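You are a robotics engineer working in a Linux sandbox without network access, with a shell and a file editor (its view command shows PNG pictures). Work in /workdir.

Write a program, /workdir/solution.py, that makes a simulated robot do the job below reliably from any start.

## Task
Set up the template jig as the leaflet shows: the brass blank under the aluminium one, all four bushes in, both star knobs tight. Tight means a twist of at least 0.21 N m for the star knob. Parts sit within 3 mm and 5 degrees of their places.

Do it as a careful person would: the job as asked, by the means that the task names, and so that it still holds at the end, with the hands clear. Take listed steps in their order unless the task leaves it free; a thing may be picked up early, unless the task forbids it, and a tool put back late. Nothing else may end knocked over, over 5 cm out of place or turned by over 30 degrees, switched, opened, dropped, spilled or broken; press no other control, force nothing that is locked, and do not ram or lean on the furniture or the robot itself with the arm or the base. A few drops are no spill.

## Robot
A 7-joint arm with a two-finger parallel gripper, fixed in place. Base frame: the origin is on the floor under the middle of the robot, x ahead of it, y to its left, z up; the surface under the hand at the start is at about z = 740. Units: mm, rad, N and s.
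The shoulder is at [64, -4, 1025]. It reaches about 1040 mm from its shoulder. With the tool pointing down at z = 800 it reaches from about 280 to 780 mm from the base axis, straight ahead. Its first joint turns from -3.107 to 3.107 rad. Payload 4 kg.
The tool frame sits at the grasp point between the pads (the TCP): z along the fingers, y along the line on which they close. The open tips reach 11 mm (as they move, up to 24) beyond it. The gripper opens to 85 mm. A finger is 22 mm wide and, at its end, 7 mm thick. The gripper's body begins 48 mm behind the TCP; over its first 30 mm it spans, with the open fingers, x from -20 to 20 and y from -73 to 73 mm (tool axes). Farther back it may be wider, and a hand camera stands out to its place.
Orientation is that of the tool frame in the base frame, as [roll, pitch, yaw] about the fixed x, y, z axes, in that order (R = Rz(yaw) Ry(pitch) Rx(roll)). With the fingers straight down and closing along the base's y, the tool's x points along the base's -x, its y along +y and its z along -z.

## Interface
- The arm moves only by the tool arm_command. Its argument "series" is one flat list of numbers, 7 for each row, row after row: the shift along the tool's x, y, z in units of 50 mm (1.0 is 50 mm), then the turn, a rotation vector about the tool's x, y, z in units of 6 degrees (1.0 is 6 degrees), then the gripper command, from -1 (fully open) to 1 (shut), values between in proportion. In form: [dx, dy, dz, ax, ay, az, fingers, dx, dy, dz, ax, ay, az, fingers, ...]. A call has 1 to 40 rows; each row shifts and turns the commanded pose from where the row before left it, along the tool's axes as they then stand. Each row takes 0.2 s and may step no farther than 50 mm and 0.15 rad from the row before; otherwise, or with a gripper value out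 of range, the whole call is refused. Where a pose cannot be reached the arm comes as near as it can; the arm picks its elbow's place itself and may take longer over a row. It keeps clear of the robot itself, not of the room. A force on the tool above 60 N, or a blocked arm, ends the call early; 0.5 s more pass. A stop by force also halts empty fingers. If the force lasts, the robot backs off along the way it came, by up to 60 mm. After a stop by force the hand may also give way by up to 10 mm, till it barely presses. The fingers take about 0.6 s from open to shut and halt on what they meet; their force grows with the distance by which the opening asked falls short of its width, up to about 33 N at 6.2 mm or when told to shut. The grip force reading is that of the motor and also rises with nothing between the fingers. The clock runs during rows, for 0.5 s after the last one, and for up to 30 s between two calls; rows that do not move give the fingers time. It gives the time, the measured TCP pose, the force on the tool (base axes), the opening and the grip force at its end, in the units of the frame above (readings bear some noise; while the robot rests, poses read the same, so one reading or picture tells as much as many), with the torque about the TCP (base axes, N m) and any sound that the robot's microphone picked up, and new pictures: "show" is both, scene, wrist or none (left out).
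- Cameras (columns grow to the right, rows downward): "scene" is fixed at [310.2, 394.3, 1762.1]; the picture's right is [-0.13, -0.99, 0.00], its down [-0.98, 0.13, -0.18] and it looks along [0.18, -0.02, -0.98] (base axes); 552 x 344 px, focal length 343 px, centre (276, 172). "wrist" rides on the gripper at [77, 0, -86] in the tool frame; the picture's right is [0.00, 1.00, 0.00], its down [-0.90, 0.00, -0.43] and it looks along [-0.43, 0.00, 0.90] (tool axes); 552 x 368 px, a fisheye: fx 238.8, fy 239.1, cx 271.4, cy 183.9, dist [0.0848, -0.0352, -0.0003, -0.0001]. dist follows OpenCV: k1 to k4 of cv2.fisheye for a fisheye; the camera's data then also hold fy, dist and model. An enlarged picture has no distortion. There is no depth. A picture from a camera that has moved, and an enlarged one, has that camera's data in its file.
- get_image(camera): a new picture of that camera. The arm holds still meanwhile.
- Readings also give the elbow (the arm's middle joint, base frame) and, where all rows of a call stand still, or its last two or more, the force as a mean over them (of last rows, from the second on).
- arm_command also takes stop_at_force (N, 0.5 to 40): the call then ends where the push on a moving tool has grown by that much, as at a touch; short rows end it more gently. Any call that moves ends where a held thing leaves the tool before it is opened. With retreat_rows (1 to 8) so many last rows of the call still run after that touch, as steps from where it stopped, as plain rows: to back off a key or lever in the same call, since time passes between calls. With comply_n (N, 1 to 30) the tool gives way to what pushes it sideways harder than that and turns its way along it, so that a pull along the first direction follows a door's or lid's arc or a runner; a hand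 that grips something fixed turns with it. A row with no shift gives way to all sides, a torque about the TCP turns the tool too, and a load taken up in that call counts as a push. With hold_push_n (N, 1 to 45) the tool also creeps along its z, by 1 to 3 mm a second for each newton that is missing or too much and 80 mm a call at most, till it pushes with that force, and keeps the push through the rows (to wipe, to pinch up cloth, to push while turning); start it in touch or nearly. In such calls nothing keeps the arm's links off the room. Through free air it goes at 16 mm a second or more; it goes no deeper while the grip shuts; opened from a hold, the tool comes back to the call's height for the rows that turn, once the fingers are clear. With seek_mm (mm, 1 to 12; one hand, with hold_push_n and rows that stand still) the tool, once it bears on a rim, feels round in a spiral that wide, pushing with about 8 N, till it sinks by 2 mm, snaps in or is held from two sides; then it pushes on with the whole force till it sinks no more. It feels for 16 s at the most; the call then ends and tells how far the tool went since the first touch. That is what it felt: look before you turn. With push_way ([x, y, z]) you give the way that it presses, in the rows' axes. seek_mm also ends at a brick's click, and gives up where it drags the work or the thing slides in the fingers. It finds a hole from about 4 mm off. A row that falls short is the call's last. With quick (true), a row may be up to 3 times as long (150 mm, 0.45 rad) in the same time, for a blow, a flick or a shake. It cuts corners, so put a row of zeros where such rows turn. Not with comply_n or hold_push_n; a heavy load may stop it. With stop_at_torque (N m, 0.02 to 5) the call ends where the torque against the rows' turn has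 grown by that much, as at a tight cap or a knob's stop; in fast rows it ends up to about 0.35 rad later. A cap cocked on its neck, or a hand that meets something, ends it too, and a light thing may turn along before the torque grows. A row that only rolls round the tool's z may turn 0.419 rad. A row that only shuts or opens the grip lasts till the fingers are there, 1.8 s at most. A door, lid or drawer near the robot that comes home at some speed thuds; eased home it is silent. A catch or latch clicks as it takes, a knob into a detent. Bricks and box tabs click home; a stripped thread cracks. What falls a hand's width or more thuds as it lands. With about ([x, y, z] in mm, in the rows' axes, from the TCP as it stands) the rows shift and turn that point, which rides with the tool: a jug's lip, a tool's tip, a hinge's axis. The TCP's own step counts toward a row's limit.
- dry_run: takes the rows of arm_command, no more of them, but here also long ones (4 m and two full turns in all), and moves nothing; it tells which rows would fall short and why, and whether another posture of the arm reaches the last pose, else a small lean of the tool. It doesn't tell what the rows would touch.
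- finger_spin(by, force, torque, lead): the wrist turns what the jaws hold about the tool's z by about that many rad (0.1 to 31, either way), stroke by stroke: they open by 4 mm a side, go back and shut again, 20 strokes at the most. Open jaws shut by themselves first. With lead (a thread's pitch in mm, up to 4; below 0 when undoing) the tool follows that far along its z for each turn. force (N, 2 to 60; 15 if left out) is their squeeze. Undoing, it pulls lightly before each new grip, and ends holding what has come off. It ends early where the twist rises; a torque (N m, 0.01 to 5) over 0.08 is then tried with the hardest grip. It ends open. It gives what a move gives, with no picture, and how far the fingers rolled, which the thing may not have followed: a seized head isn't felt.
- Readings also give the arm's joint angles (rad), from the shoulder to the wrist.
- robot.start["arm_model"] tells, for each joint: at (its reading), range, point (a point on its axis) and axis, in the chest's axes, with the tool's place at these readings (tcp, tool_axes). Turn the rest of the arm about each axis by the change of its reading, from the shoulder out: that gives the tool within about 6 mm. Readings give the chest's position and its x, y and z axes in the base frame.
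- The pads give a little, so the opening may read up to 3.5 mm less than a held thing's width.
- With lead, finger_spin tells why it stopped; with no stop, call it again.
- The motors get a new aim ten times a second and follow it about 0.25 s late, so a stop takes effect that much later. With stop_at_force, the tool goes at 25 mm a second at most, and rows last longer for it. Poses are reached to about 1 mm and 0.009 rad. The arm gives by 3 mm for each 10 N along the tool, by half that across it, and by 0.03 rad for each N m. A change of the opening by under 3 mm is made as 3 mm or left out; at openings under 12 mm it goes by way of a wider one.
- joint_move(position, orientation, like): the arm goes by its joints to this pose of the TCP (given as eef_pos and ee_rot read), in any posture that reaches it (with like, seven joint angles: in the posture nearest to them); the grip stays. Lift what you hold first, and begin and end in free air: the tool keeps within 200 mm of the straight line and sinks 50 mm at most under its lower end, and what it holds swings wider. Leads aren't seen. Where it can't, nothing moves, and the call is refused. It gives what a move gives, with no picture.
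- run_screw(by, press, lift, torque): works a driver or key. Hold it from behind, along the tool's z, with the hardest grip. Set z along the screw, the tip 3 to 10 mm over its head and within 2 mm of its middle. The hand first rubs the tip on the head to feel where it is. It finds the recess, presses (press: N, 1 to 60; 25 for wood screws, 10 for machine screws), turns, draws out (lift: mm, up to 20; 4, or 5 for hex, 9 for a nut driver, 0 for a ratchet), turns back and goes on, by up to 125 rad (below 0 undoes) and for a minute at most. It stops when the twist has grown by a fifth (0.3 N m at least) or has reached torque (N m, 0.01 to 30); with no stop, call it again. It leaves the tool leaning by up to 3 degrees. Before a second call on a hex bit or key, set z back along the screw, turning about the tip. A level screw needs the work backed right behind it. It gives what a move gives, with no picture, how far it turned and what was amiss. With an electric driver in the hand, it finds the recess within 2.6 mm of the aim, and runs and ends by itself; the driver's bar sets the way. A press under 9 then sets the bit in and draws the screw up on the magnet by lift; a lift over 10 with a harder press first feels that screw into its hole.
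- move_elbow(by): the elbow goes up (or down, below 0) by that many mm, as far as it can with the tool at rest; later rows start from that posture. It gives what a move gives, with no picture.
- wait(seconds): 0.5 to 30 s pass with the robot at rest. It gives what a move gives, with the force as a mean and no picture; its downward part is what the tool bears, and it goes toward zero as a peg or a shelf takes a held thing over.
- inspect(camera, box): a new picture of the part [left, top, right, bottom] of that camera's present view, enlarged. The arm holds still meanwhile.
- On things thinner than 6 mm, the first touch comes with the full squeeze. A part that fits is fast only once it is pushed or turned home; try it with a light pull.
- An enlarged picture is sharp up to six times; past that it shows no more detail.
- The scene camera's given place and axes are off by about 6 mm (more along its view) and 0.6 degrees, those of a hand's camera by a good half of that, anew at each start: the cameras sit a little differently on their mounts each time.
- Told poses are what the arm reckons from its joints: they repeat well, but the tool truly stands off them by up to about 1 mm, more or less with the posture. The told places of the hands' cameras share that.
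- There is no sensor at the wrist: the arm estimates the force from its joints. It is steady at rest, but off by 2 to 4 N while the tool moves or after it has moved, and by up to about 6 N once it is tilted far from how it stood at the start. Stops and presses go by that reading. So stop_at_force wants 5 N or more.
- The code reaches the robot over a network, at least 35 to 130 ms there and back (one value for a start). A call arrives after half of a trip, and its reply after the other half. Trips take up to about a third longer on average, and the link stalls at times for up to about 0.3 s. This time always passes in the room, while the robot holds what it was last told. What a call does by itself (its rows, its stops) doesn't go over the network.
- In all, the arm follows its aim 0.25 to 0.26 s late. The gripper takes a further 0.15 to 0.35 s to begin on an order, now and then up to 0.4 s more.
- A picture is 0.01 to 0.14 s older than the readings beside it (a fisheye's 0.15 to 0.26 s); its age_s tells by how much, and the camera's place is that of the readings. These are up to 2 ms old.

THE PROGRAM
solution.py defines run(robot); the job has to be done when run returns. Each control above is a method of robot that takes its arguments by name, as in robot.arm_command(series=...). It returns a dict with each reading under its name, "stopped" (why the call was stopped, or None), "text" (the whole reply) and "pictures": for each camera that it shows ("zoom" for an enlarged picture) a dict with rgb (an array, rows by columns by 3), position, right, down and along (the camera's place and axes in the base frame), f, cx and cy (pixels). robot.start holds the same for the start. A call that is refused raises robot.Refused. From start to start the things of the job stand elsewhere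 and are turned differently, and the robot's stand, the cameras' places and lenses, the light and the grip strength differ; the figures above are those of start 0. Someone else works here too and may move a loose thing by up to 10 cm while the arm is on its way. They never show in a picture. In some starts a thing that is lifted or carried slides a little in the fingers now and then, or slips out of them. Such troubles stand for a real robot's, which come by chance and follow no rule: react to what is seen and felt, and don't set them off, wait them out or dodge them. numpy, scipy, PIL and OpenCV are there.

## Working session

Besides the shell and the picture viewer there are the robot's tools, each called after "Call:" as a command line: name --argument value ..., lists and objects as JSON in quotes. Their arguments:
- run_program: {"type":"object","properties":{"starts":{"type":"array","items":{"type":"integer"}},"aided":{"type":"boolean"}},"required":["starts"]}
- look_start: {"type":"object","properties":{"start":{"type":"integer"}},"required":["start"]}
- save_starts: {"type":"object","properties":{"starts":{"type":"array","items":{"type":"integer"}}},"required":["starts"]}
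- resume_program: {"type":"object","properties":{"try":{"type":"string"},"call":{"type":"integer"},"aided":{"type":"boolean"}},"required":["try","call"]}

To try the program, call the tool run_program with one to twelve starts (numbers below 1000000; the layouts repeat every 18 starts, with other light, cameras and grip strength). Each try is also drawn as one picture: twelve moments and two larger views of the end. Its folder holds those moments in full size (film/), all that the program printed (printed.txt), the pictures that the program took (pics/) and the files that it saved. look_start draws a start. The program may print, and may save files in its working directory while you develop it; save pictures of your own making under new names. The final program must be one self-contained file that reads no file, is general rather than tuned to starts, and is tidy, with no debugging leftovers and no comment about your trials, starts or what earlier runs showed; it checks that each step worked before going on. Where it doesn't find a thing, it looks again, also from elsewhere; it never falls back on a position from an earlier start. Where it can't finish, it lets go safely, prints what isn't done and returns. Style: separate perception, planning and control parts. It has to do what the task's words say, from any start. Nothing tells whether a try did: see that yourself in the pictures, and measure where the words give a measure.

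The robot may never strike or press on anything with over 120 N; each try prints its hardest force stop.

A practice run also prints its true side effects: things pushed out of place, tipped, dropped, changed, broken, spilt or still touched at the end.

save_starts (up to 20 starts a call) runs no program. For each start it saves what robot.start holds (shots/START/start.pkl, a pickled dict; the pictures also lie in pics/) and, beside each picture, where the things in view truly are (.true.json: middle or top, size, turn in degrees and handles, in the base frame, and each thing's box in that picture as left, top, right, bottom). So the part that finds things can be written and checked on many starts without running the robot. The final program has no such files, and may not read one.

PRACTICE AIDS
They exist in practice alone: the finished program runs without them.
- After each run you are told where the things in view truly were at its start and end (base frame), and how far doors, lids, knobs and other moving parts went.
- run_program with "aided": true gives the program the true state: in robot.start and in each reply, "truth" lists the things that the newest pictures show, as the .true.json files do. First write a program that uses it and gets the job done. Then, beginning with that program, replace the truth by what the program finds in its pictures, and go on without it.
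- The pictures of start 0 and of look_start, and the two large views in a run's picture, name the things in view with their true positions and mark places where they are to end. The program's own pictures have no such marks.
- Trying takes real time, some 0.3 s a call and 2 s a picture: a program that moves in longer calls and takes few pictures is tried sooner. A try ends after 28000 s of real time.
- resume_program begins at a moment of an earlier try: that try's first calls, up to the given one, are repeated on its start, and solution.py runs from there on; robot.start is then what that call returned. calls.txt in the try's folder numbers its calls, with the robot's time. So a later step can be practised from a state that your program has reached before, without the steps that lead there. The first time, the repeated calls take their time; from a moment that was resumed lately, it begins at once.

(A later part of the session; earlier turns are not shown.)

Call:
run_program --starts '[223,224,225,226,227,228,229,230,231,232,233,234]'

```text
start 223: the program ran to its end; ended at 950 s after 302 calls; force stops 0; side effects: none; picture: runs/059_start223/film.png
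truly, at the start (base frame, mm): locating pin middle [478.0, -541.0, 766.0], turned 180.0 degrees; brown backing board middle [190.0, -658.0, 755.0], turned 180.0 degrees; brass blank middle [4.0, -480.0, 753.0], turned 179.0 degrees; long aluminium blank middle [5.0, -658.0, 753.0], turned 180.0 degrees; red drill template middle [5.0, -572.0, 756.0], turned 180.0 degrees; large drill bush middle [122.0, -582.0, 749.0], turned 14.0 degrees; small drill bush middle [344.0, -612.0, 749.0], turned 128.0 degrees; small drill bush middle [21.0, -802.0, 749.0], turned -1.0 degrees; large drill bush middle [383.0, -367.0, 749.0], turned -70.0 degrees; blue heel spacer middle [490.0, -602.0, 750.0], turned 102.0 degrees; strap clamp middle [328.0, -667.0, 745.0], turned -19.0 degrees; blue heel spacer middle [331.0, -420.0, 750.0], turned -173.0 degrees; strap clamp middle [532.0, -669.0, 745.0], turned 78.0 degrees; star knob middle [571.0, -417.0, 754.0], turned -157.0 degrees; star knob middle [513.0, -365.0, 754.0], turned -11.0 degrees; macro pad switch plate middle [-195.0, -492.0, 753.0], turned 180.0 degrees
truly, at the end (base frame, mm): locating pin middle [313.0, -501.0, 767.0], turned 178.0 degrees; locating pin middle [207.0, -501.0, 767.0], turned 177.0 degrees; brown backing board middle [260.0, -501.0, 759.0], turned 180.0 degrees; brass blank middle [260.0, -501.0, 763.0], turned -180.0 degrees; long aluminium blank middle [260.0, -501.0, 766.0], turned -180.0 degrees; red drill template middle [260.0, -500.0, 772.0], turned -180.0 degrees; large drill bush middle [227.0, -500.0, 777.0], turned 14.0 degrees; small drill bush middle [250.0, -501.0, 777.0], turned 130.0 degrees; small drill bush middle [272.0, -501.0, 777.0], turned -121.0 degrees; large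 drill bush middle [295.0, -500.0, 777.0], turned -73.0 degrees; blue heel spacer middle [386.0, -501.0, 766.0], turned 115.0 degrees; strap clamp middle [160.0, -502.0, 781.0], turned 180.0 degrees; strap clamp middle [360.0, -502.0, 781.0], turned 0.0 degrees; star knob middle [360.0, -501.0, 801.0], turned -164.0 degrees; star knob middle [160.0, -501.0, 801.0], turned -42.0 degrees; brass thumb nut middle [-130.0, -569.0, 746.0], turned -90.0 degrees
The jig is set up and both knobs are tight.

start 224: the program ran to its end; ended at 990 s after 316 calls; force stops 0; side effects: none; picture: runs/059_start224/film.png
truly, at the start (base frame, mm): locating pin middle [572.0, -491.0, 766.0], turned 180.0 degrees; locating pin middle [528.0, -491.0, 766.0], turned 180.0 degrees; brown backing board middle [240.0, -608.0, 755.0], turned 180.0 degrees; brass blank middle [55.0, -436.0, 753.0], turned 180.0 degrees; long aluminium blank middle [55.0, -608.0, 753.0], turned 180.0 degrees; red drill template middle [55.0, -522.0, 756.0], turned 180.0 degrees; large drill bush middle [565.0, -432.0, 749.0], turned -34.0 degrees; small drill bush middle [643.0, -486.0, 749.0], turned 149.0 degrees; small drill bush middle [299.0, -374.0, 749.0], turned 154.0 degrees; large drill bush middle [227.0, -370.0, 749.0], turned -103.0 degrees; blue heel spacer middle [544.0, -360.0, 750.0], turned 37.0 degrees; strap clamp middle [513.0, -588.0, 745.0], turned -126.0 degrees; blue heel spacer middle [413.0, -306.0, 750.0], turned -44.0 degrees; strap clamp middle [653.0, -554.0, 745.0], turned 168.0 degrees; star knob middle [603.0, -654.0, 754.0], turned -144.0 degrees; star knob middle [317.0, -285.0, 754.0], turned 147.0 degrees
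truly, at the end (base frame, mm): locating pin middle [363.0, -451.0, 766.0], turned -174.0 degrees; locating pin middle [257.0, -451.0, 767.0], turned 180.0 degrees; brown backing board middle [310.0, -451.0, 759.0], turned 180.0 degrees; brass blank middle [310.0, -451.0, 763.0], turned 180.0 degrees; long aluminium blank middle [310.0, -451.0, 766.0], turned 180.0 degrees; red drill template middle [311.0, -451.0, 772.0], turned -180.0 degrees; large drill bush middle [344.0, -451.0, 777.0], turned -36.0 degrees; small drill bush middle [322.0, -451.0, 777.0], turned 150.0 degrees; small drill bush middle [300.0, -451.0, 777.0], turned 155.0 degrees; large drill bush middle [277.0, -451.0, 777.0], turned -58.0 degrees; blue heel spacer middle [436.0, -451.0, 766.0], turned 37.0 degrees; strap clamp middle [210.0, -451.0, 781.0], turned 180.0 degrees; strap clamp middle [409.0, -451.0, 781.0], turned 0.0 degrees; star knob middle [410.0, -451.0, 801.0], turned -167.0 degrees; star knob middle [210.0, -451.0, 801.0], turned 78.0 degrees; brass thumb nut middle [-80.0, -519.0, 746.0], turned -90.0 degrees
Trying again: the fingers did not close on the strap clamp.
Trying again: the strap clamp does not lie as it was seen.
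The jig is set up and both knobs are tight.

start 225: the program ran to its end; ended at 1120 s after 347 calls; force stops 0; side effects: none; picture: runs/059_start225/film.png
truly, at the start (base frame, mm): locating pin middle [541.0, 522.0, 766.0], turned -90.0 degrees; locating pin middle [541.0, 478.0, 766.0], turned -90.0 degrees; brown backing board middle [658.0, 190.0, 755.0], turned -90.0 degrees; brass blank middle [486.0, 5.0, 753.0], turned -90.0 degrees; long aluminium blank middle [658.0, 5.0, 753.0], turned -90.0 degrees; red drill template middle [572.0, 5.0, 756.0], turned -90.0 degrees; large drill bush middle [747.0, 530.0, 749.0], turned 143.0 degrees; small drill bush middle [330.0, 91.0, 749.0], turned 133.0 degrees; small drill bush middle [399.0, 255.0, 749.0], turned -77.0 degrees; large drill bush middle [635.0, 332.0, 749.0], turned 8.0 degrees; blue heel spacer middle [680.0, 424.0, 750.0], turned 173.0 degrees; strap clamp middle [434.0, 487.0, 745.0], turned 174.0 degrees; blue heel spacer middle [411.0, 414.0, 750.0], turned 148.0 degrees; strap clamp middle [607.0, 600.0, 745.0], turned 68.0 degrees; star knob middle [619.0, 427.0, 754.0], turned 121.0 degrees; star knob middle [309.0, 565.0, 754.0], turned 101.0 degrees
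truly, at the end (base frame, mm): locating pin middle [501.0, 313.0, 766.0], turned -91.0 degrees; locating pin middle [501.0, 207.0, 767.0], turned -90.0 degrees; brown backing board middle [501.0, 260.0, 759.0], turned -90.0 degrees; brass blank middle [501.0, 260.0, 763.0], turned -90.0 degrees; long aluminium blank middle [501.0, 260.0, 766.0], turned -90.0 degrees; red drill template middle [501.0, 260.0, 772.0], turned -90.0 degrees; large drill bush middle [501.0, 294.0, 777.0], turned -159.0 degrees; small drill bush middle [501.0, 271.0, 777.0], turned 58.0 degrees; small drill bush middle [501.0, 249.0, 777.0], turned -77.0 degrees; large drill bush middle [501.0, 226.0, 777.0], turned 10.0 degrees; blue heel spacer middle [502.0, 386.0, 766.0], turned -158.0 degrees; strap clamp middle [501.0, 161.0, 781.0], turned -90.0 degrees; strap clamp middle [501.0, 360.0, 781.0], turned 90.0 degrees; star knob middle [501.0, 160.0, 801.0], turned -11.0 degrees; star knob middle [501.0, 360.0, 801.0], turned 44.0 degrees; brass thumb nut middle [569.0, -130.0, 746.0], turned 0.0 degrees
Trying again: the brass blank slipped out of the fingers.
Trying again: the brass blank had to be pushed into the open.
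Trying again: the brass blank had to be pushed into the open.
Trying again: the star knob does not lie as it was seen.
The jig is set up and both knobs are tight.

start 226: the program ran to its end; ended at 1031 s after 327 calls; force stops 0; side effects: none; picture: runs/059_start226/film.png
truly, at the start (base frame, mm): locating pin middle [541.0, 522.0, 766.0], turned -90.0 degrees; locating pin middle [541.0, 478.0, 766.0], turned -90.0 degrees; brown backing board middle [658.0, 190.0, 755.0], turned -90.0 degrees; brass blank middle [486.0, 5.0, 753.0], turned -90.0 degrees; long aluminium blank middle [658.0, 5.0, 753.0], turned -90.0 degrees; red drill template middle [576.0, 5.0, 756.0], turned -91.0 degrees; large drill bush middle [619.0, 463.0, 749.0], turned 102.0 degrees; small drill bush middle [362.0, 417.0, 749.0], turned 139.0 degrees; small drill bush middle [407.0, 358.0, 749.0], turned -4.0 degrees; large drill bush middle [354.0, 474.0, 749.0], turned -30.0 degrees; blue heel spacer middle [434.0, 244.0, 750.0], turned -118.0 degrees; strap clamp middle [592.0, 337.0, 745.0], turned 102.0 degrees; blue heel spacer middle [312.0, 420.0, 750.0], turned -175.0 degrees; strap clamp middle [486.0, 595.0, 745.0], turned 157.0 degrees; star knob middle [604.0, 611.0, 754.0], turned -111.0 degrees; star knob middle [647.0, 399.0, 754.0], turned 96.0 degrees
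truly, at the end (base frame, mm): locating pin middle [501.0, 313.0, 767.0], turned -91.0 degrees; locating pin middle [501.0, 207.0, 767.0], turned -90.0 degrees; brown backing board middle [501.0, 260.0, 759.0], turned -90.0 degrees; brass blank middle [501.0, 261.0, 763.0], turned -90.0 degrees; long aluminium blank middle [501.0, 260.0, 766.0], turned -90.0 degrees; red drill template middle [502.0, 261.0, 772.0], turned -90.0 degrees; large drill bush middle [502.0, 226.0, 777.0], turned 104.0 degrees; small drill bush middle [502.0, 272.0, 777.0], turned 138.0 degrees; small drill bush middle [502.0, 249.0, 777.0], turned -6.0 degrees; large drill bush middle [502.0, 295.0, 777.0], turned -30.0 degrees; strap clamp middle [501.0, 160.0, 781.0], turned -90.0 degrees; blue heel spacer middle [501.0, 386.0, 766.0], turned -174.0 degrees; strap clamp middle [502.0, 360.0, 781.0], turned 91.0 degrees; star knob middle [501.0, 360.0, 801.0], turned -130.0 degrees; star knob middle [501.0, 160.0, 801.0], turned 48.0 degrees; brass thumb nut middle [569.0, -130.0, 746.0], turned 0.0 degrees
Trying again: the star knob does not lie as it was seen.
The jig is set up and both knobs are tight.

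start 227: the program ran to its end; ended at 902 s after 302 calls; force stops 0; side effects: none; picture: runs/059_start227/film.png
truly, at the start (base frame, mm): locating pin middle [541.0, 472.0, 766.0], turned -90.0 degrees; locating pin middle [541.0, 428.0, 766.0], turned -90.0 degrees; brown backing board middle [658.0, 140.0, 755.0], turned -90.0 degrees; brass blank middle [486.0, -45.0, 753.0], turned -90.0 degrees; long aluminium blank middle [658.0, -45.0, 753.0], turned -90.0 degrees; red drill template middle [572.0, -45.0, 756.0], turned -90.0 degrees; large drill bush middle [587.0, 306.0, 749.0], turned 59.0 degrees; small drill bush middle [307.0, 350.0, 749.0], turned 41.0 degrees; small drill bush middle [448.0, 410.0, 749.0], turned -132.0 degrees; large drill bush middle [615.0, 371.0, 749.0], turned -159.0 degrees; blue heel spacer middle [353.0, 544.0, 750.0], turned -157.0 degrees; strap clamp middle [599.0, 96.0, 745.0], turned -79.0 degrees; blue heel spacer middle [493.0, 413.0, 750.0], turned -114.0 degrees; strap clamp middle [705.0, 484.0, 745.0], turned -110.0 degrees; star knob middle [606.0, 494.0, 754.0], turned -22.0 degrees; star knob middle [413.0, 305.0, 754.0], turned -47.0 degrees
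truly, at the end (base frame, mm): locating pin middle [501.0, 263.0, 767.0], turned -93.0 degrees; locating pin middle [501.0, 157.0, 767.0], turned -90.0 degrees; brass blank middle [501.0, 211.0, 763.0], turned -90.0 degrees; long aluminium blank middle [501.0, 211.0, 766.0], turned -90.0 degrees; red drill template middle [502.0, 211.0, 772.0], turned -90.0 degrees; large drill bush middle [502.0, 177.0, 777.0], turned 59.0 degrees; small drill bush middle [502.0, 221.0, 777.0], turned 41.0 degrees; small drill bush middle [502.0, 200.0, 777.0], turned -132.0 degrees; large drill bush middle [502.0, 244.0, 777.0], turned -164.0 degrees; blue heel spacer middle [501.0, 336.0, 766.0], turned -38.0 degrees; strap clamp middle [501.0, 110.0, 781.0], turned -90.0 degrees; strap clamp middle [500.0, 310.0, 781.0], turned 90.0 degrees; star knob middle [501.0, 310.0, 801.0], turned -74.0 degrees; star knob middle [501.0, 110.0, 801.0], turned -74.0 degrees; template jig leaflet middle [851.0, 197.0, 873.0], turned -94.0 degrees; brass thumb nut middle [569.0, -180.0, 746.0], turned 0.0 degrees
The jig is set up and both knobs are tight.

start 228: the program ran to its end; ended at 949 s after 302 calls; force stops 0; side effects: none; picture: runs/059_start228/film.png
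truly, at the start (base frame, mm): locating pin middle [541.0, 478.0, 766.0], turned -90.0 degrees; brown backing board middle [658.0, 190.0, 755.0], turned -90.0 degrees; brass blank middle [486.0, 5.0, 753.0], turned -90.0 degrees; long aluminium blank middle [658.0, 5.0, 753.0], turned -90.0 degrees; red drill template middle [572.0, 5.0, 756.0], turned -90.0 degrees; large drill bush middle [703.0, 481.0, 749.0], turned 149.0 degrees; small drill bush middle [580.0, 394.0, 749.0], turned -66.0 degrees; small drill bush middle [415.0, 193.0, 749.0], turned 113.0 degrees; large drill bush middle [408.0, 393.0, 749.0], turned 77.0 degrees; blue heel spacer middle [369.0, 213.0, 750.0], turned 143.0 degrees; strap clamp middle [678.0, 399.0, 745.0], turned -41.0 degrees; blue heel spacer middle [598.0, 457.0, 750.0], turned -95.0 degrees; strap clamp middle [648.0, 559.0, 745.0], turned 164.0 degrees; star knob middle [679.0, 331.0, 754.0], turned 18.0 degrees; star knob middle [358.0, 369.0, 754.0], turned 48.0 degrees
truly, at the end (base frame, mm): locating pin middle [501.0, 313.0, 767.0], turned -90.0 degrees; locating pin middle [501.0, 207.0, 767.0], turned -90.0 degrees; brown backing board middle [501.0, 260.0, 759.0], turned -90.0 degrees; brass blank middle [502.0, 260.0, 763.0], turned -90.0 degrees; long aluminium blank middle [502.0, 261.0, 766.0], turned -90.0 degrees; red drill template middle [502.0, 261.0, 772.0], turned -90.0 degrees; large drill bush middle [502.0, 295.0, 777.0], turned 179.0 degrees; small drill bush middle [502.0, 272.0, 777.0], turned -20.0 degrees; small drill bush middle [502.0, 250.0, 777.0], turned 112.0 degrees; large drill bush middle [502.0, 227.0, 777.0], turned 77.0 degrees; strap clamp middle [501.0, 161.0, 781.0],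 turned -90.0 degrees; blue heel spacer middle [501.0, 386.0, 766.0], turned -50.0 degrees; strap clamp middle [502.0, 360.0, 781.0], turned 90.0 degrees; star knob middle [501.0, 360.0, 801.0], turned -15.0 degrees; star knob middle [501.0, 160.0, 801.0], turned -10.0 degrees; brass thumb nut middle [569.0, -130.0, 746.0], turned 0.0 degrees
The jig is set up and both knobs are tight.

start 229: the program ran to its end; ended at 1095 s after 365 calls; force stops 0; side effects: none; picture: runs/059_start229/film.png
truly, at the start (base frame, mm): locating pin middle [541.0, 472.0, 766.0], turned -90.0 degrees; locating pin middle [541.0, 428.0, 766.0], turned -90.0 degrees; brown backing board middle [664.0, 139.0, 755.0], turned -89.0 degrees; brass blank middle [486.0, -45.0, 753.0], turned -90.0 degrees; long aluminium blank middle [658.0, -45.0, 753.0], turned -90.0 degrees; red drill template middle [572.0, -45.0, 756.0], turned -90.0 degrees; large drill bush middle [367.0, 130.0, 749.0], turned -176.0 degrees; small drill bush middle [360.0, 438.0, 749.0], turned -29.0 degrees; small drill bush middle [310.0, 63.0, 749.0], turned 4.0 degrees; large drill bush middle [331.0, 338.0, 749.0], turned 18.0 degrees; blue heel spacer middle [659.0, 544.0, 750.0], turned -144.0 degrees; strap clamp middle [398.0, 294.0, 745.0], turned -116.0 degrees; blue heel spacer middle [409.0, 136.0, 750.0], turned -37.0 degrees; strap clamp middle [432.0, 408.0, 745.0], turned 68.0 degrees; star knob middle [653.0, 429.0, 754.0], turned -44.0 degrees; star knob middle [282.0, 522.0, 754.0], turned 37.0 degrees
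truly, at the end (base frame, mm): locating pin middle [501.0, 263.0, 767.0], turned -71.0 degrees; locating pin middle [501.0, 157.0, 767.0], turned -89.0 degrees; brown backing board middle [501.0, 210.0, 759.0], turned -90.0 degrees; brass blank middle [502.0, 209.0, 763.0], turned -90.0 degrees; long aluminium blank middle [501.0, 210.0, 766.0], turned -90.0 degrees; red drill template middle [502.0, 210.0, 772.0], turned -90.0 degrees; large drill bush middle [502.0, 176.0, 777.0], turned -97.0 degrees; small drill bush middle [502.0, 221.0, 777.0], turned -29.0 degrees; small drill bush middle [501.0, 199.0, 777.0], turned 3.0 degrees; large drill bush middle [502.0, 244.0, 777.0], turned 18.0 degrees; blue heel spacer middle [501.0, 336.0, 766.0], turned -131.0 degrees; strap clamp middle [501.0, 111.0, 781.0], turned -90.0 degrees; strap clamp middle [502.0, 310.0, 781.0], turned 90.0 degrees; star knob middle [501.0, 110.0, 801.0], turned -69.0 degrees; star knob middle [501.0, 310.0, 801.0], turned -11.0 degrees; template jig leaflet middle [840.0, 146.0, 873.0], turned -91.0 degrees
Trying again: the locating pin slipped out of the fingers.
Trying again: the large bush slipped out of the fingers.
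Trying again: the large bush slipped out of the fingers.
Trying again: the heel spacer slipped out of the fingers.
The jig is set up and both knobs are tight.

start 230: the program ran to its end; ended at 891 s after 295 calls; force stops 0; side effects: none; picture: runs/059_start230/film.png
truly, at the start (base frame, mm): locating pin middle [522.0, -541.0, 766.0], turned 180.0 degrees; locating pin middle [478.0, -541.0, 766.0], turned 180.0 degrees; brown backing board middle [190.0, -658.0, 755.0], turned 180.0 degrees; brass blank middle [5.0, -486.0, 753.0], turned 180.0 degrees; long aluminium blank middle [5.0, -658.0, 753.0], turned 180.0 degrees; red drill template middle [5.0, -572.0, 756.0], turned 180.0 degrees; large drill bush middle [234.0, -368.0, 749.0], turned 17.0 degrees; small drill bush middle [195.0, -592.0, 749.0], turned -94.0 degrees; small drill bush middle [231.0, -555.0, 749.0], turned 109.0 degrees; large drill bush middle [242.0, -414.0, 749.0], turned -121.0 degrees; blue heel spacer middle [144.0, -412.0, 750.0], turned -60.0 degrees; strap clamp middle [331.0, -622.0, 745.0], turned 57.0 degrees; blue heel spacer middle [374.0, -327.0, 750.0], turned 93.0 degrees; strap clamp middle [435.0, -692.0, 745.0], turned -127.0 degrees; star knob middle [581.0, -703.0, 754.0], turned 91.0 degrees; star knob middle [509.0, -364.0, 754.0], turned -50.0 degrees
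truly, at the end (base frame, mm): locating pin middle [313.0, -502.0, 767.0], turned 179.0 degrees; locating pin middle [207.0, -502.0, 767.0], turned 179.0 degrees; brass blank middle [260.0, -502.0, 763.0], turned 180.0 degrees; long aluminium blank middle [260.0, -502.0, 766.0], turned 180.0 degrees; red drill template middle [261.0, -502.0, 772.0], turned 180.0 degrees; large drill bush middle [295.0, -502.0, 777.0], turned 16.0 degrees; small drill bush middle [272.0, -502.0, 777.0], turned -94.0 degrees; small drill bush middle [250.0, -502.0, 777.0], turned 107.0 degrees; large drill bush middle [226.0, -502.0, 777.0], turned -106.0 degrees; strap clamp middle [161.0, -502.0, 781.0], turned -180.0 degrees; blue heel spacer middle [386.0, -501.0, 766.0], turned 94.0 degrees; strap clamp middle [360.0, -502.0, 781.0], turned 0.0 degrees; star knob middle [360.0, -501.0, 801.0], turned 77.0 degrees; star knob middle [160.0, -501.0, 801.0], turned -101.0 degrees; brass thumb nut middle [-130.0, -569.0, 746.0], turned -90.0 degrees
The jig is set up and both knobs are tight.

start 231: the program ran to its end; ended at 44 s after 21 calls; force stops 0; side effects: none; picture: runs/059_start231/film.png
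truly, at the start (base frame, mm): locating pin middle [522.0, -541.0, 766.0], turned 180.0 degrees; locating pin middle [478.0, -541.0, 766.0], turned 180.0 degrees; brown backing board middle [190.0, -658.0, 755.0], turned -180.0 degrees; brass blank middle [5.0, -486.0, 753.0], turned -180.0 degrees; long aluminium blank middle [5.0, -661.0, 753.0], turned -178.0 degrees; red drill template middle [5.0, -572.0, 756.0], turned -180.0 degrees; large drill bush middle [532.0, -397.0, 749.0], turned -58.0 degrees; small drill bush middle [180.0, -586.0, 749.0], turned -101.0 degrees; small drill bush middle [157.0, -446.0, 749.0], turned 107.0 degrees; large drill bush middle [287.0, -401.0, 749.0], turned 58.0 degrees; blue heel spacer middle [321.0, -609.0, 750.0], turned -34.0 degrees; strap clamp middle [409.0, -673.0, 745.0], turned -128.0 degrees; blue heel spacer middle [231.0, -398.0, 750.0], turned -120.0 degrees; strap clamp middle [330.0, -366.0, 745.0], turned 94.0 degrees; star knob middle [572.0, -486.0, 754.0], turned -144.0 degrees; star knob middle [557.0, -646.0, 754.0], turned -143.0 degrees
truly, at the end (base frame, mm): locating pin middle [522.0, -541.0, 766.0], turned 180.0 degrees; locating pin middle [478.0, -541.0, 766.0], turned 180.0 degrees; brown backing board middle [190.0, -658.0, 755.0], turned -180.0 degrees; brass blank middle [5.0, -486.0, 753.0], turned -180.0 degrees; long aluminium blank middle [5.0, -661.0, 753.0], turned -178.0 degrees; red drill template middle [5.0, -572.0, 756.0], turned -180.0 degrees; large drill bush middle [532.0, -397.0, 749.0], turned -58.0 degrees; small drill bush middle [180.0, -586.0, 749.0], turned -101.0 degrees; small drill bush middle [157.0, -446.0, 749.0], turned 107.0 degrees; large drill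 bush middle [287.0, -401.0, 749.0], turned 58.0 degrees; blue heel spacer middle [321.0, -609.0, 750.0], turned -34.0 degrees; strap clamp middle [409.0, -673.0, 745.0], turned -128.0 degrees; blue heel spacer middle [231.0, -398.0, 750.0], turned -120.0 degrees; strap clamp middle [330.0, -366.0, 745.0], turned 94.0 degrees; star knob middle [572.0, -486.0, 754.0], turned -144.0 degrees; star knob middle [557.0, -646.0, 754.0], turned -143.0 degrees
Stopping: the views of the base do not agree.
Not done: locating pin not in place; locating pin not in place; backing board not in place; brass blank not in place; aluminium blank not in place; drill template not in place; small bush not in place; small bush not in place; large bush not in place; large bush not in place; heel spacer not in place; heel spacer not in place; strap clamp not in place; strap clamp not in place; star knob not in place; star knob not in place; star knob not tight; star knob not tight

start 232: the program ran to its end; ended at 1072 s after 333 calls; force stops 0; side effects: none; picture: runs/059_start232/film.png
truly, at the start (base frame, mm): locating pin middle [541.0, 522.0, 766.0], turned -90.0 degrees; locating pin middle [541.0, 478.0, 766.0], turned -90.0 degrees; brown backing board middle [658.0, 190.0, 755.0], turned -90.0 degrees; brass blank middle [486.0, 5.0, 753.0], turned -90.0 degrees; long aluminium blank middle [658.0, 5.0, 753.0], turned -90.0 degrees; red drill template middle [572.0, 5.0, 756.0], turned -90.0 degrees; large drill bush middle [343.0, 496.0, 749.0], turned 140.0 degrees; small drill bush middle [339.0, 407.0, 749.0], turned 116.0 degrees; small drill bush middle [372.0, 171.0, 749.0], turned 98.0 degrees; large drill bush middle [643.0, 448.0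, 749.0], turned 4.0 degrees; blue heel spacer middle [409.0, 313.0, 750.0], turned 155.0 degrees; strap clamp middle [714.0, 518.0, 745.0], turned -172.0 degrees; blue heel spacer middle [424.0, 255.0, 750.0], turned -146.0 degrees; strap clamp middle [546.0, 589.0, 745.0], turned -150.0 degrees; star knob middle [437.0, 178.0, 754.0], turned -79.0 degrees; star knob middle [634.0, 347.0, 754.0], turned 72.0 degrees
truly, at the end (base frame, mm): locating pin middle [501.0, 313.0, 766.0], turned -90.0 degrees; locating pin middle [501.0, 207.0, 767.0], turned -90.0 degrees; brown backing board middle [501.0, 260.0, 759.0], turned -90.0 degrees; brass blank middle [501.0, 260.0, 763.0], turned -90.0 degrees; long aluminium blank middle [501.0, 260.0, 766.0], turned -90.0 degrees; red drill template middle [501.0, 260.0, 772.0], turned -90.0 degrees; large drill bush middle [501.0, 294.0, 777.0], turned 139.0 degrees; small drill bush middle [501.0, 271.0, 777.0], turned 115.0 degrees; small drill bush middle [501.0, 249.0, 777.0], turned 103.0 degrees; large drill bush middle [501.0, 226.0, 777.0], turned 17.0 degrees; blue heel spacer middle [501.0, 386.0, 766.0], turned 156.0 degrees; strap clamp middle [501.0, 360.0, 781.0], turned 91.0 degrees; strap clamp middle [502.0, 161.0, 781.0], turned -90.0 degrees; star knob middle [501.0, 160.0, 801.0], turned -130.0 degrees; star knob middle [501.0, 360.0, 801.0], turned 35.0 degrees; template jig leaflet middle [840.0, 179.0, 873.0], turned -90.0 degrees
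Trying again: the strap clamp slipped out of the fingers.
Trying again: the strap clamp does not lie as it was seen.
The jig is set up and both knobs are tight.

start 233: the program ran to its end; ended at 869 s after 297 calls; force stops 0; side effects: none; picture: runs/059_start233/film.png
truly, at the start (base frame, mm): locating pin middle [522.0, -541.0, 766.0], turned 180.0 degrees; locating pin middle [478.0, -541.0, 766.0], turned 180.0 degrees; brown backing board middle [190.0, -658.0, 755.0], turned 180.0 degrees; brass blank middle [5.0, -486.0, 753.0], turned 180.0 degrees; long aluminium blank middle [5.0, -658.0, 753.0], turned 180.0 degrees; red drill template middle [5.0, -572.0, 756.0], turned 180.0 degrees; large drill bush middle [142.0, -592.0, 749.0], turned 5.0 degrees; small drill bush middle [89.0, -718.0, 749.0], turned 113.0 degrees; small drill bush middle [544.0, -432.0, 749.0], turned 145.0 degrees; large drill bush middle [327.0, -712.0, 749.0], turned 171.0 degrees; blue heel spacer middle [312.0, -407.0, 750.0], turned 34.0 degrees; strap clamp middle [457.0, -693.0, 745.0], turned -26.0 degrees; blue heel spacer middle [501.0, -427.0, 750.0], turned -77.0 degrees; strap clamp middle [348.0, -635.0, 745.0], turned -61.0 degrees; star knob middle [220.0, -585.0, 754.0], turned -159.0 degrees; star knob middle [591.0, -683.0, 754.0], turned 32.0 degrees
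truly, at the end (base frame, mm): locating pin middle [313.0, -501.0, 767.0], turned 178.0 degrees; locating pin middle [207.0, -501.0, 767.0], turned 179.0 degrees; brown backing board middle [260.0, -501.0, 759.0], turned 180.0 degrees; brass blank middle [260.0, -501.0, 763.0], turned 180.0 degrees; long aluminium blank middle [260.0, -501.0, 766.0], turned 180.0 degrees; red drill template middle [260.0, -501.0, 772.0], turned 180.0 degrees; large drill bush middle [226.0, -501.0, 777.0], turned 35.0 degrees; small drill bush middle [249.0, -501.0, 777.0], turned 116.0 degrees; small drill bush middle [271.0, -500.0, 777.0], turned -156.0 degrees; large drill bush middle [294.0, -500.0, 777.0], turned -129.0 degrees; blue heel spacer middle [135.0, -501.0, 766.0], turned 34.0 degrees; strap clamp middle [360.0, -502.0, 781.0], turned 0.0 degrees; blue heel spacer middle [386.0, -501.0, 766.0], turned -77.0 degrees; strap clamp middle [160.0, -502.0, 781.0], turned -180.0 degrees; star knob middle [160.0, -501.0, 801.0], turned 139.0 degrees; star knob middle [360.0, -501.0, 801.0], turned 16.0 degrees
The jig is set up and both knobs are tight.

start 234: the program ran to its end; ended at 990 s after 323 calls; force stops 0; side effects: none; picture: runs/059_start234/film.png
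truly, at the start (base frame, mm): locating pin middle [541.0, 522.0, 766.0], turned -90.0 degrees; locating pin middle [541.0, 478.0, 766.0], turned -90.0 degrees; brown backing board middle [658.0, 190.0, 755.0], turned -90.0 degrees; brass blank middle [486.0, 5.0, 753.0], turned -90.0 degrees; long aluminium blank middle [658.0, 5.0, 753.0], turned -90.0 degrees; red drill template middle [572.0, 5.0, 756.0], turned -90.0 degrees; large drill bush middle [587.0, 370.0, 749.0], turned 58.0 degrees; small drill bush middle [576.0, 164.0, 749.0], turned -75.0 degrees; small drill bush middle [381.0, 234.0, 749.0], turned -55.0 degrees; large drill bush middle [463.0, 453.0, 749.0], turned -131.0 degrees; blue heel spacer middle [513.0, 561.0, 750.0], turned -80.0 degrees; strap clamp middle [305.0, 448.0, 745.0], turned 88.0 degrees; blue heel spacer middle [418.0, 529.0, 750.0], turned 122.0 degrees; strap clamp middle [641.0, 273.0, 745.0], turned 98.0 degrees; star knob middle [646.0, 403.0, 754.0], turned -127.0 degrees; star knob middle [334.0, 301.0, 754.0], turned -38.0 degrees
truly, at the end (base frame, mm): locating pin middle [501.0, 313.0, 767.0], turned -90.0 degrees; locating pin middle [501.0, 207.0, 766.0], turned -89.0 degrees; brown backing board middle [501.0, 260.0, 759.0], turned -90.0 degrees; brass blank middle [501.0, 261.0, 763.0], turned -90.0 degrees; long aluminium blank middle [501.0, 260.0, 766.0], turned -90.0 degrees; red drill template middle [501.0, 260.0, 772.0], turned -90.0 degrees; large drill bush middle [501.0, 226.0, 777.0], turned 58.0 degrees; small drill bush middle [501.0, 271.0, 777.0], turned -14.0 degrees; small drill bush middle [500.0, 249.0, 777.0], turned -53.0 degrees; large drill bush middle [501.0, 294.0, 777.0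], turned -131.0 degrees; blue heel spacer middle [501.0, 386.0, 766.0], turned 84.0 degrees; strap clamp middle [502.0, 360.0, 781.0], turned 90.0 degrees; strap clamp middle [501.0, 160.0, 781.0], turned -90.0 degrees; star knob middle [501.0, 360.0, 801.0], turned -75.0 degrees; star knob middle [501.0, 160.0, 801.0], turned -70.0 degrees; brass thumb nut middle [569.0, -130.0, 746.0], turned 0.0 degrees
Trying again: the star knob does not lie as it was seen.
Trying again: the star knob slipped out of the fingers.
The jig is set up and both knobs are tight.
```

```bash
cd /workdir; ls runs/059_start231 runs/059_start231/pics; cat runs/059_start231/printed.txt; cat runs/059_start231/calls.txt; wc -l src/*.py; cat /tmp/cr.py
```

```text
runs/059_start231:
calls.txt
film
film.png
pics
printed.txt
solution.py

runs/059_start231/pics:
000_scene.json
000_scene.png
000_wrist.json
000_wrist.png
001_scene.json
001_scene.png
006_wrist.json
006_wrist.png
008_wrist.json
008_wrist.png
011_zoom.json
011_zoom.png
013_zoom.json
013_zoom.png
016_zoom.json
016_zoom.png
019_zoom.json
019_zoom.png
022_zoom.json
022_zoom.png
024_zoom.json
024_zoom.png
Stopping: the views of the base do not agree.
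Not done: locating pin not in place; locating pin not in place; backing board not in place; brass blank not in place; aluminium blank not in place; drill template not in place; small bush not in place; small bush not in place; large bush not in place; large bush not in place; heel spacer not in place; heel spacer not in place; strap clamp not in place; strap clamp not in place; star knob not in place; star knob not in place; star knob not tight; star knob not tight
1 0.1 s get_image
2 3.5 s arm_command
3 8.9 s joint_move
4 10.0 s arm_command
5 10.1 s get_image
6 13.3 s arm_command
7 13.4 s get_image
8 15.9 s arm_command
9 16.0 s inspect
10 20.1 s arm_command
11 20.2 s inspect
12 23.1 s arm_command
13 23.2 s inspect
14 29.2 s arm_command
15 29.4 s inspect
16 35.5 s arm_command
17 35.6 s inspect
18 38.3 s arm_command
19 38.4 s inspect
20 39.8 s arm_command
21 44.1 s arm_command
   407 src/1_models.py
   485 src/2_perception.py
   485 src/3_planning.py
   578 src/4_control.py
  1955 src/all.py
  3910 total
import sys
exec(open('/workdir/dev/rp.py').read())
def load(run,name):
    j=json.load(open(f'/workdir/runs/{run}/pics/{name}.json')); j=j.get('camera_data',j)
    j['rgb']=cv2.imread(f'/workdir/runs/{run}/pics/{name}.png')[...,::-1].copy()
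    return View(j,camera_pose(j),np.eye(4))
if __name__=='__main__':
  ims=[]
  for f in sorted(glob.glob('/workdir/runs/056_start207/pics/*.png'))[:36]:
    n=f.split('/')[-1][:-4]; v=load('056_start207',n)
    for c in ([399,255,749],):
        t=Thing(SMALL_BUSH,pose((c[0],c[1],740)))
        if v.shows(t.middle[None])[0] and carry(inv(v.camera),t.middle)[2]>50:
            im=crop(v,t,[],250,5); cv2.putText(im,n,(5,25),0,0.7,(0,255,0),2); ims.append(im)
  tile(ims,6)
```

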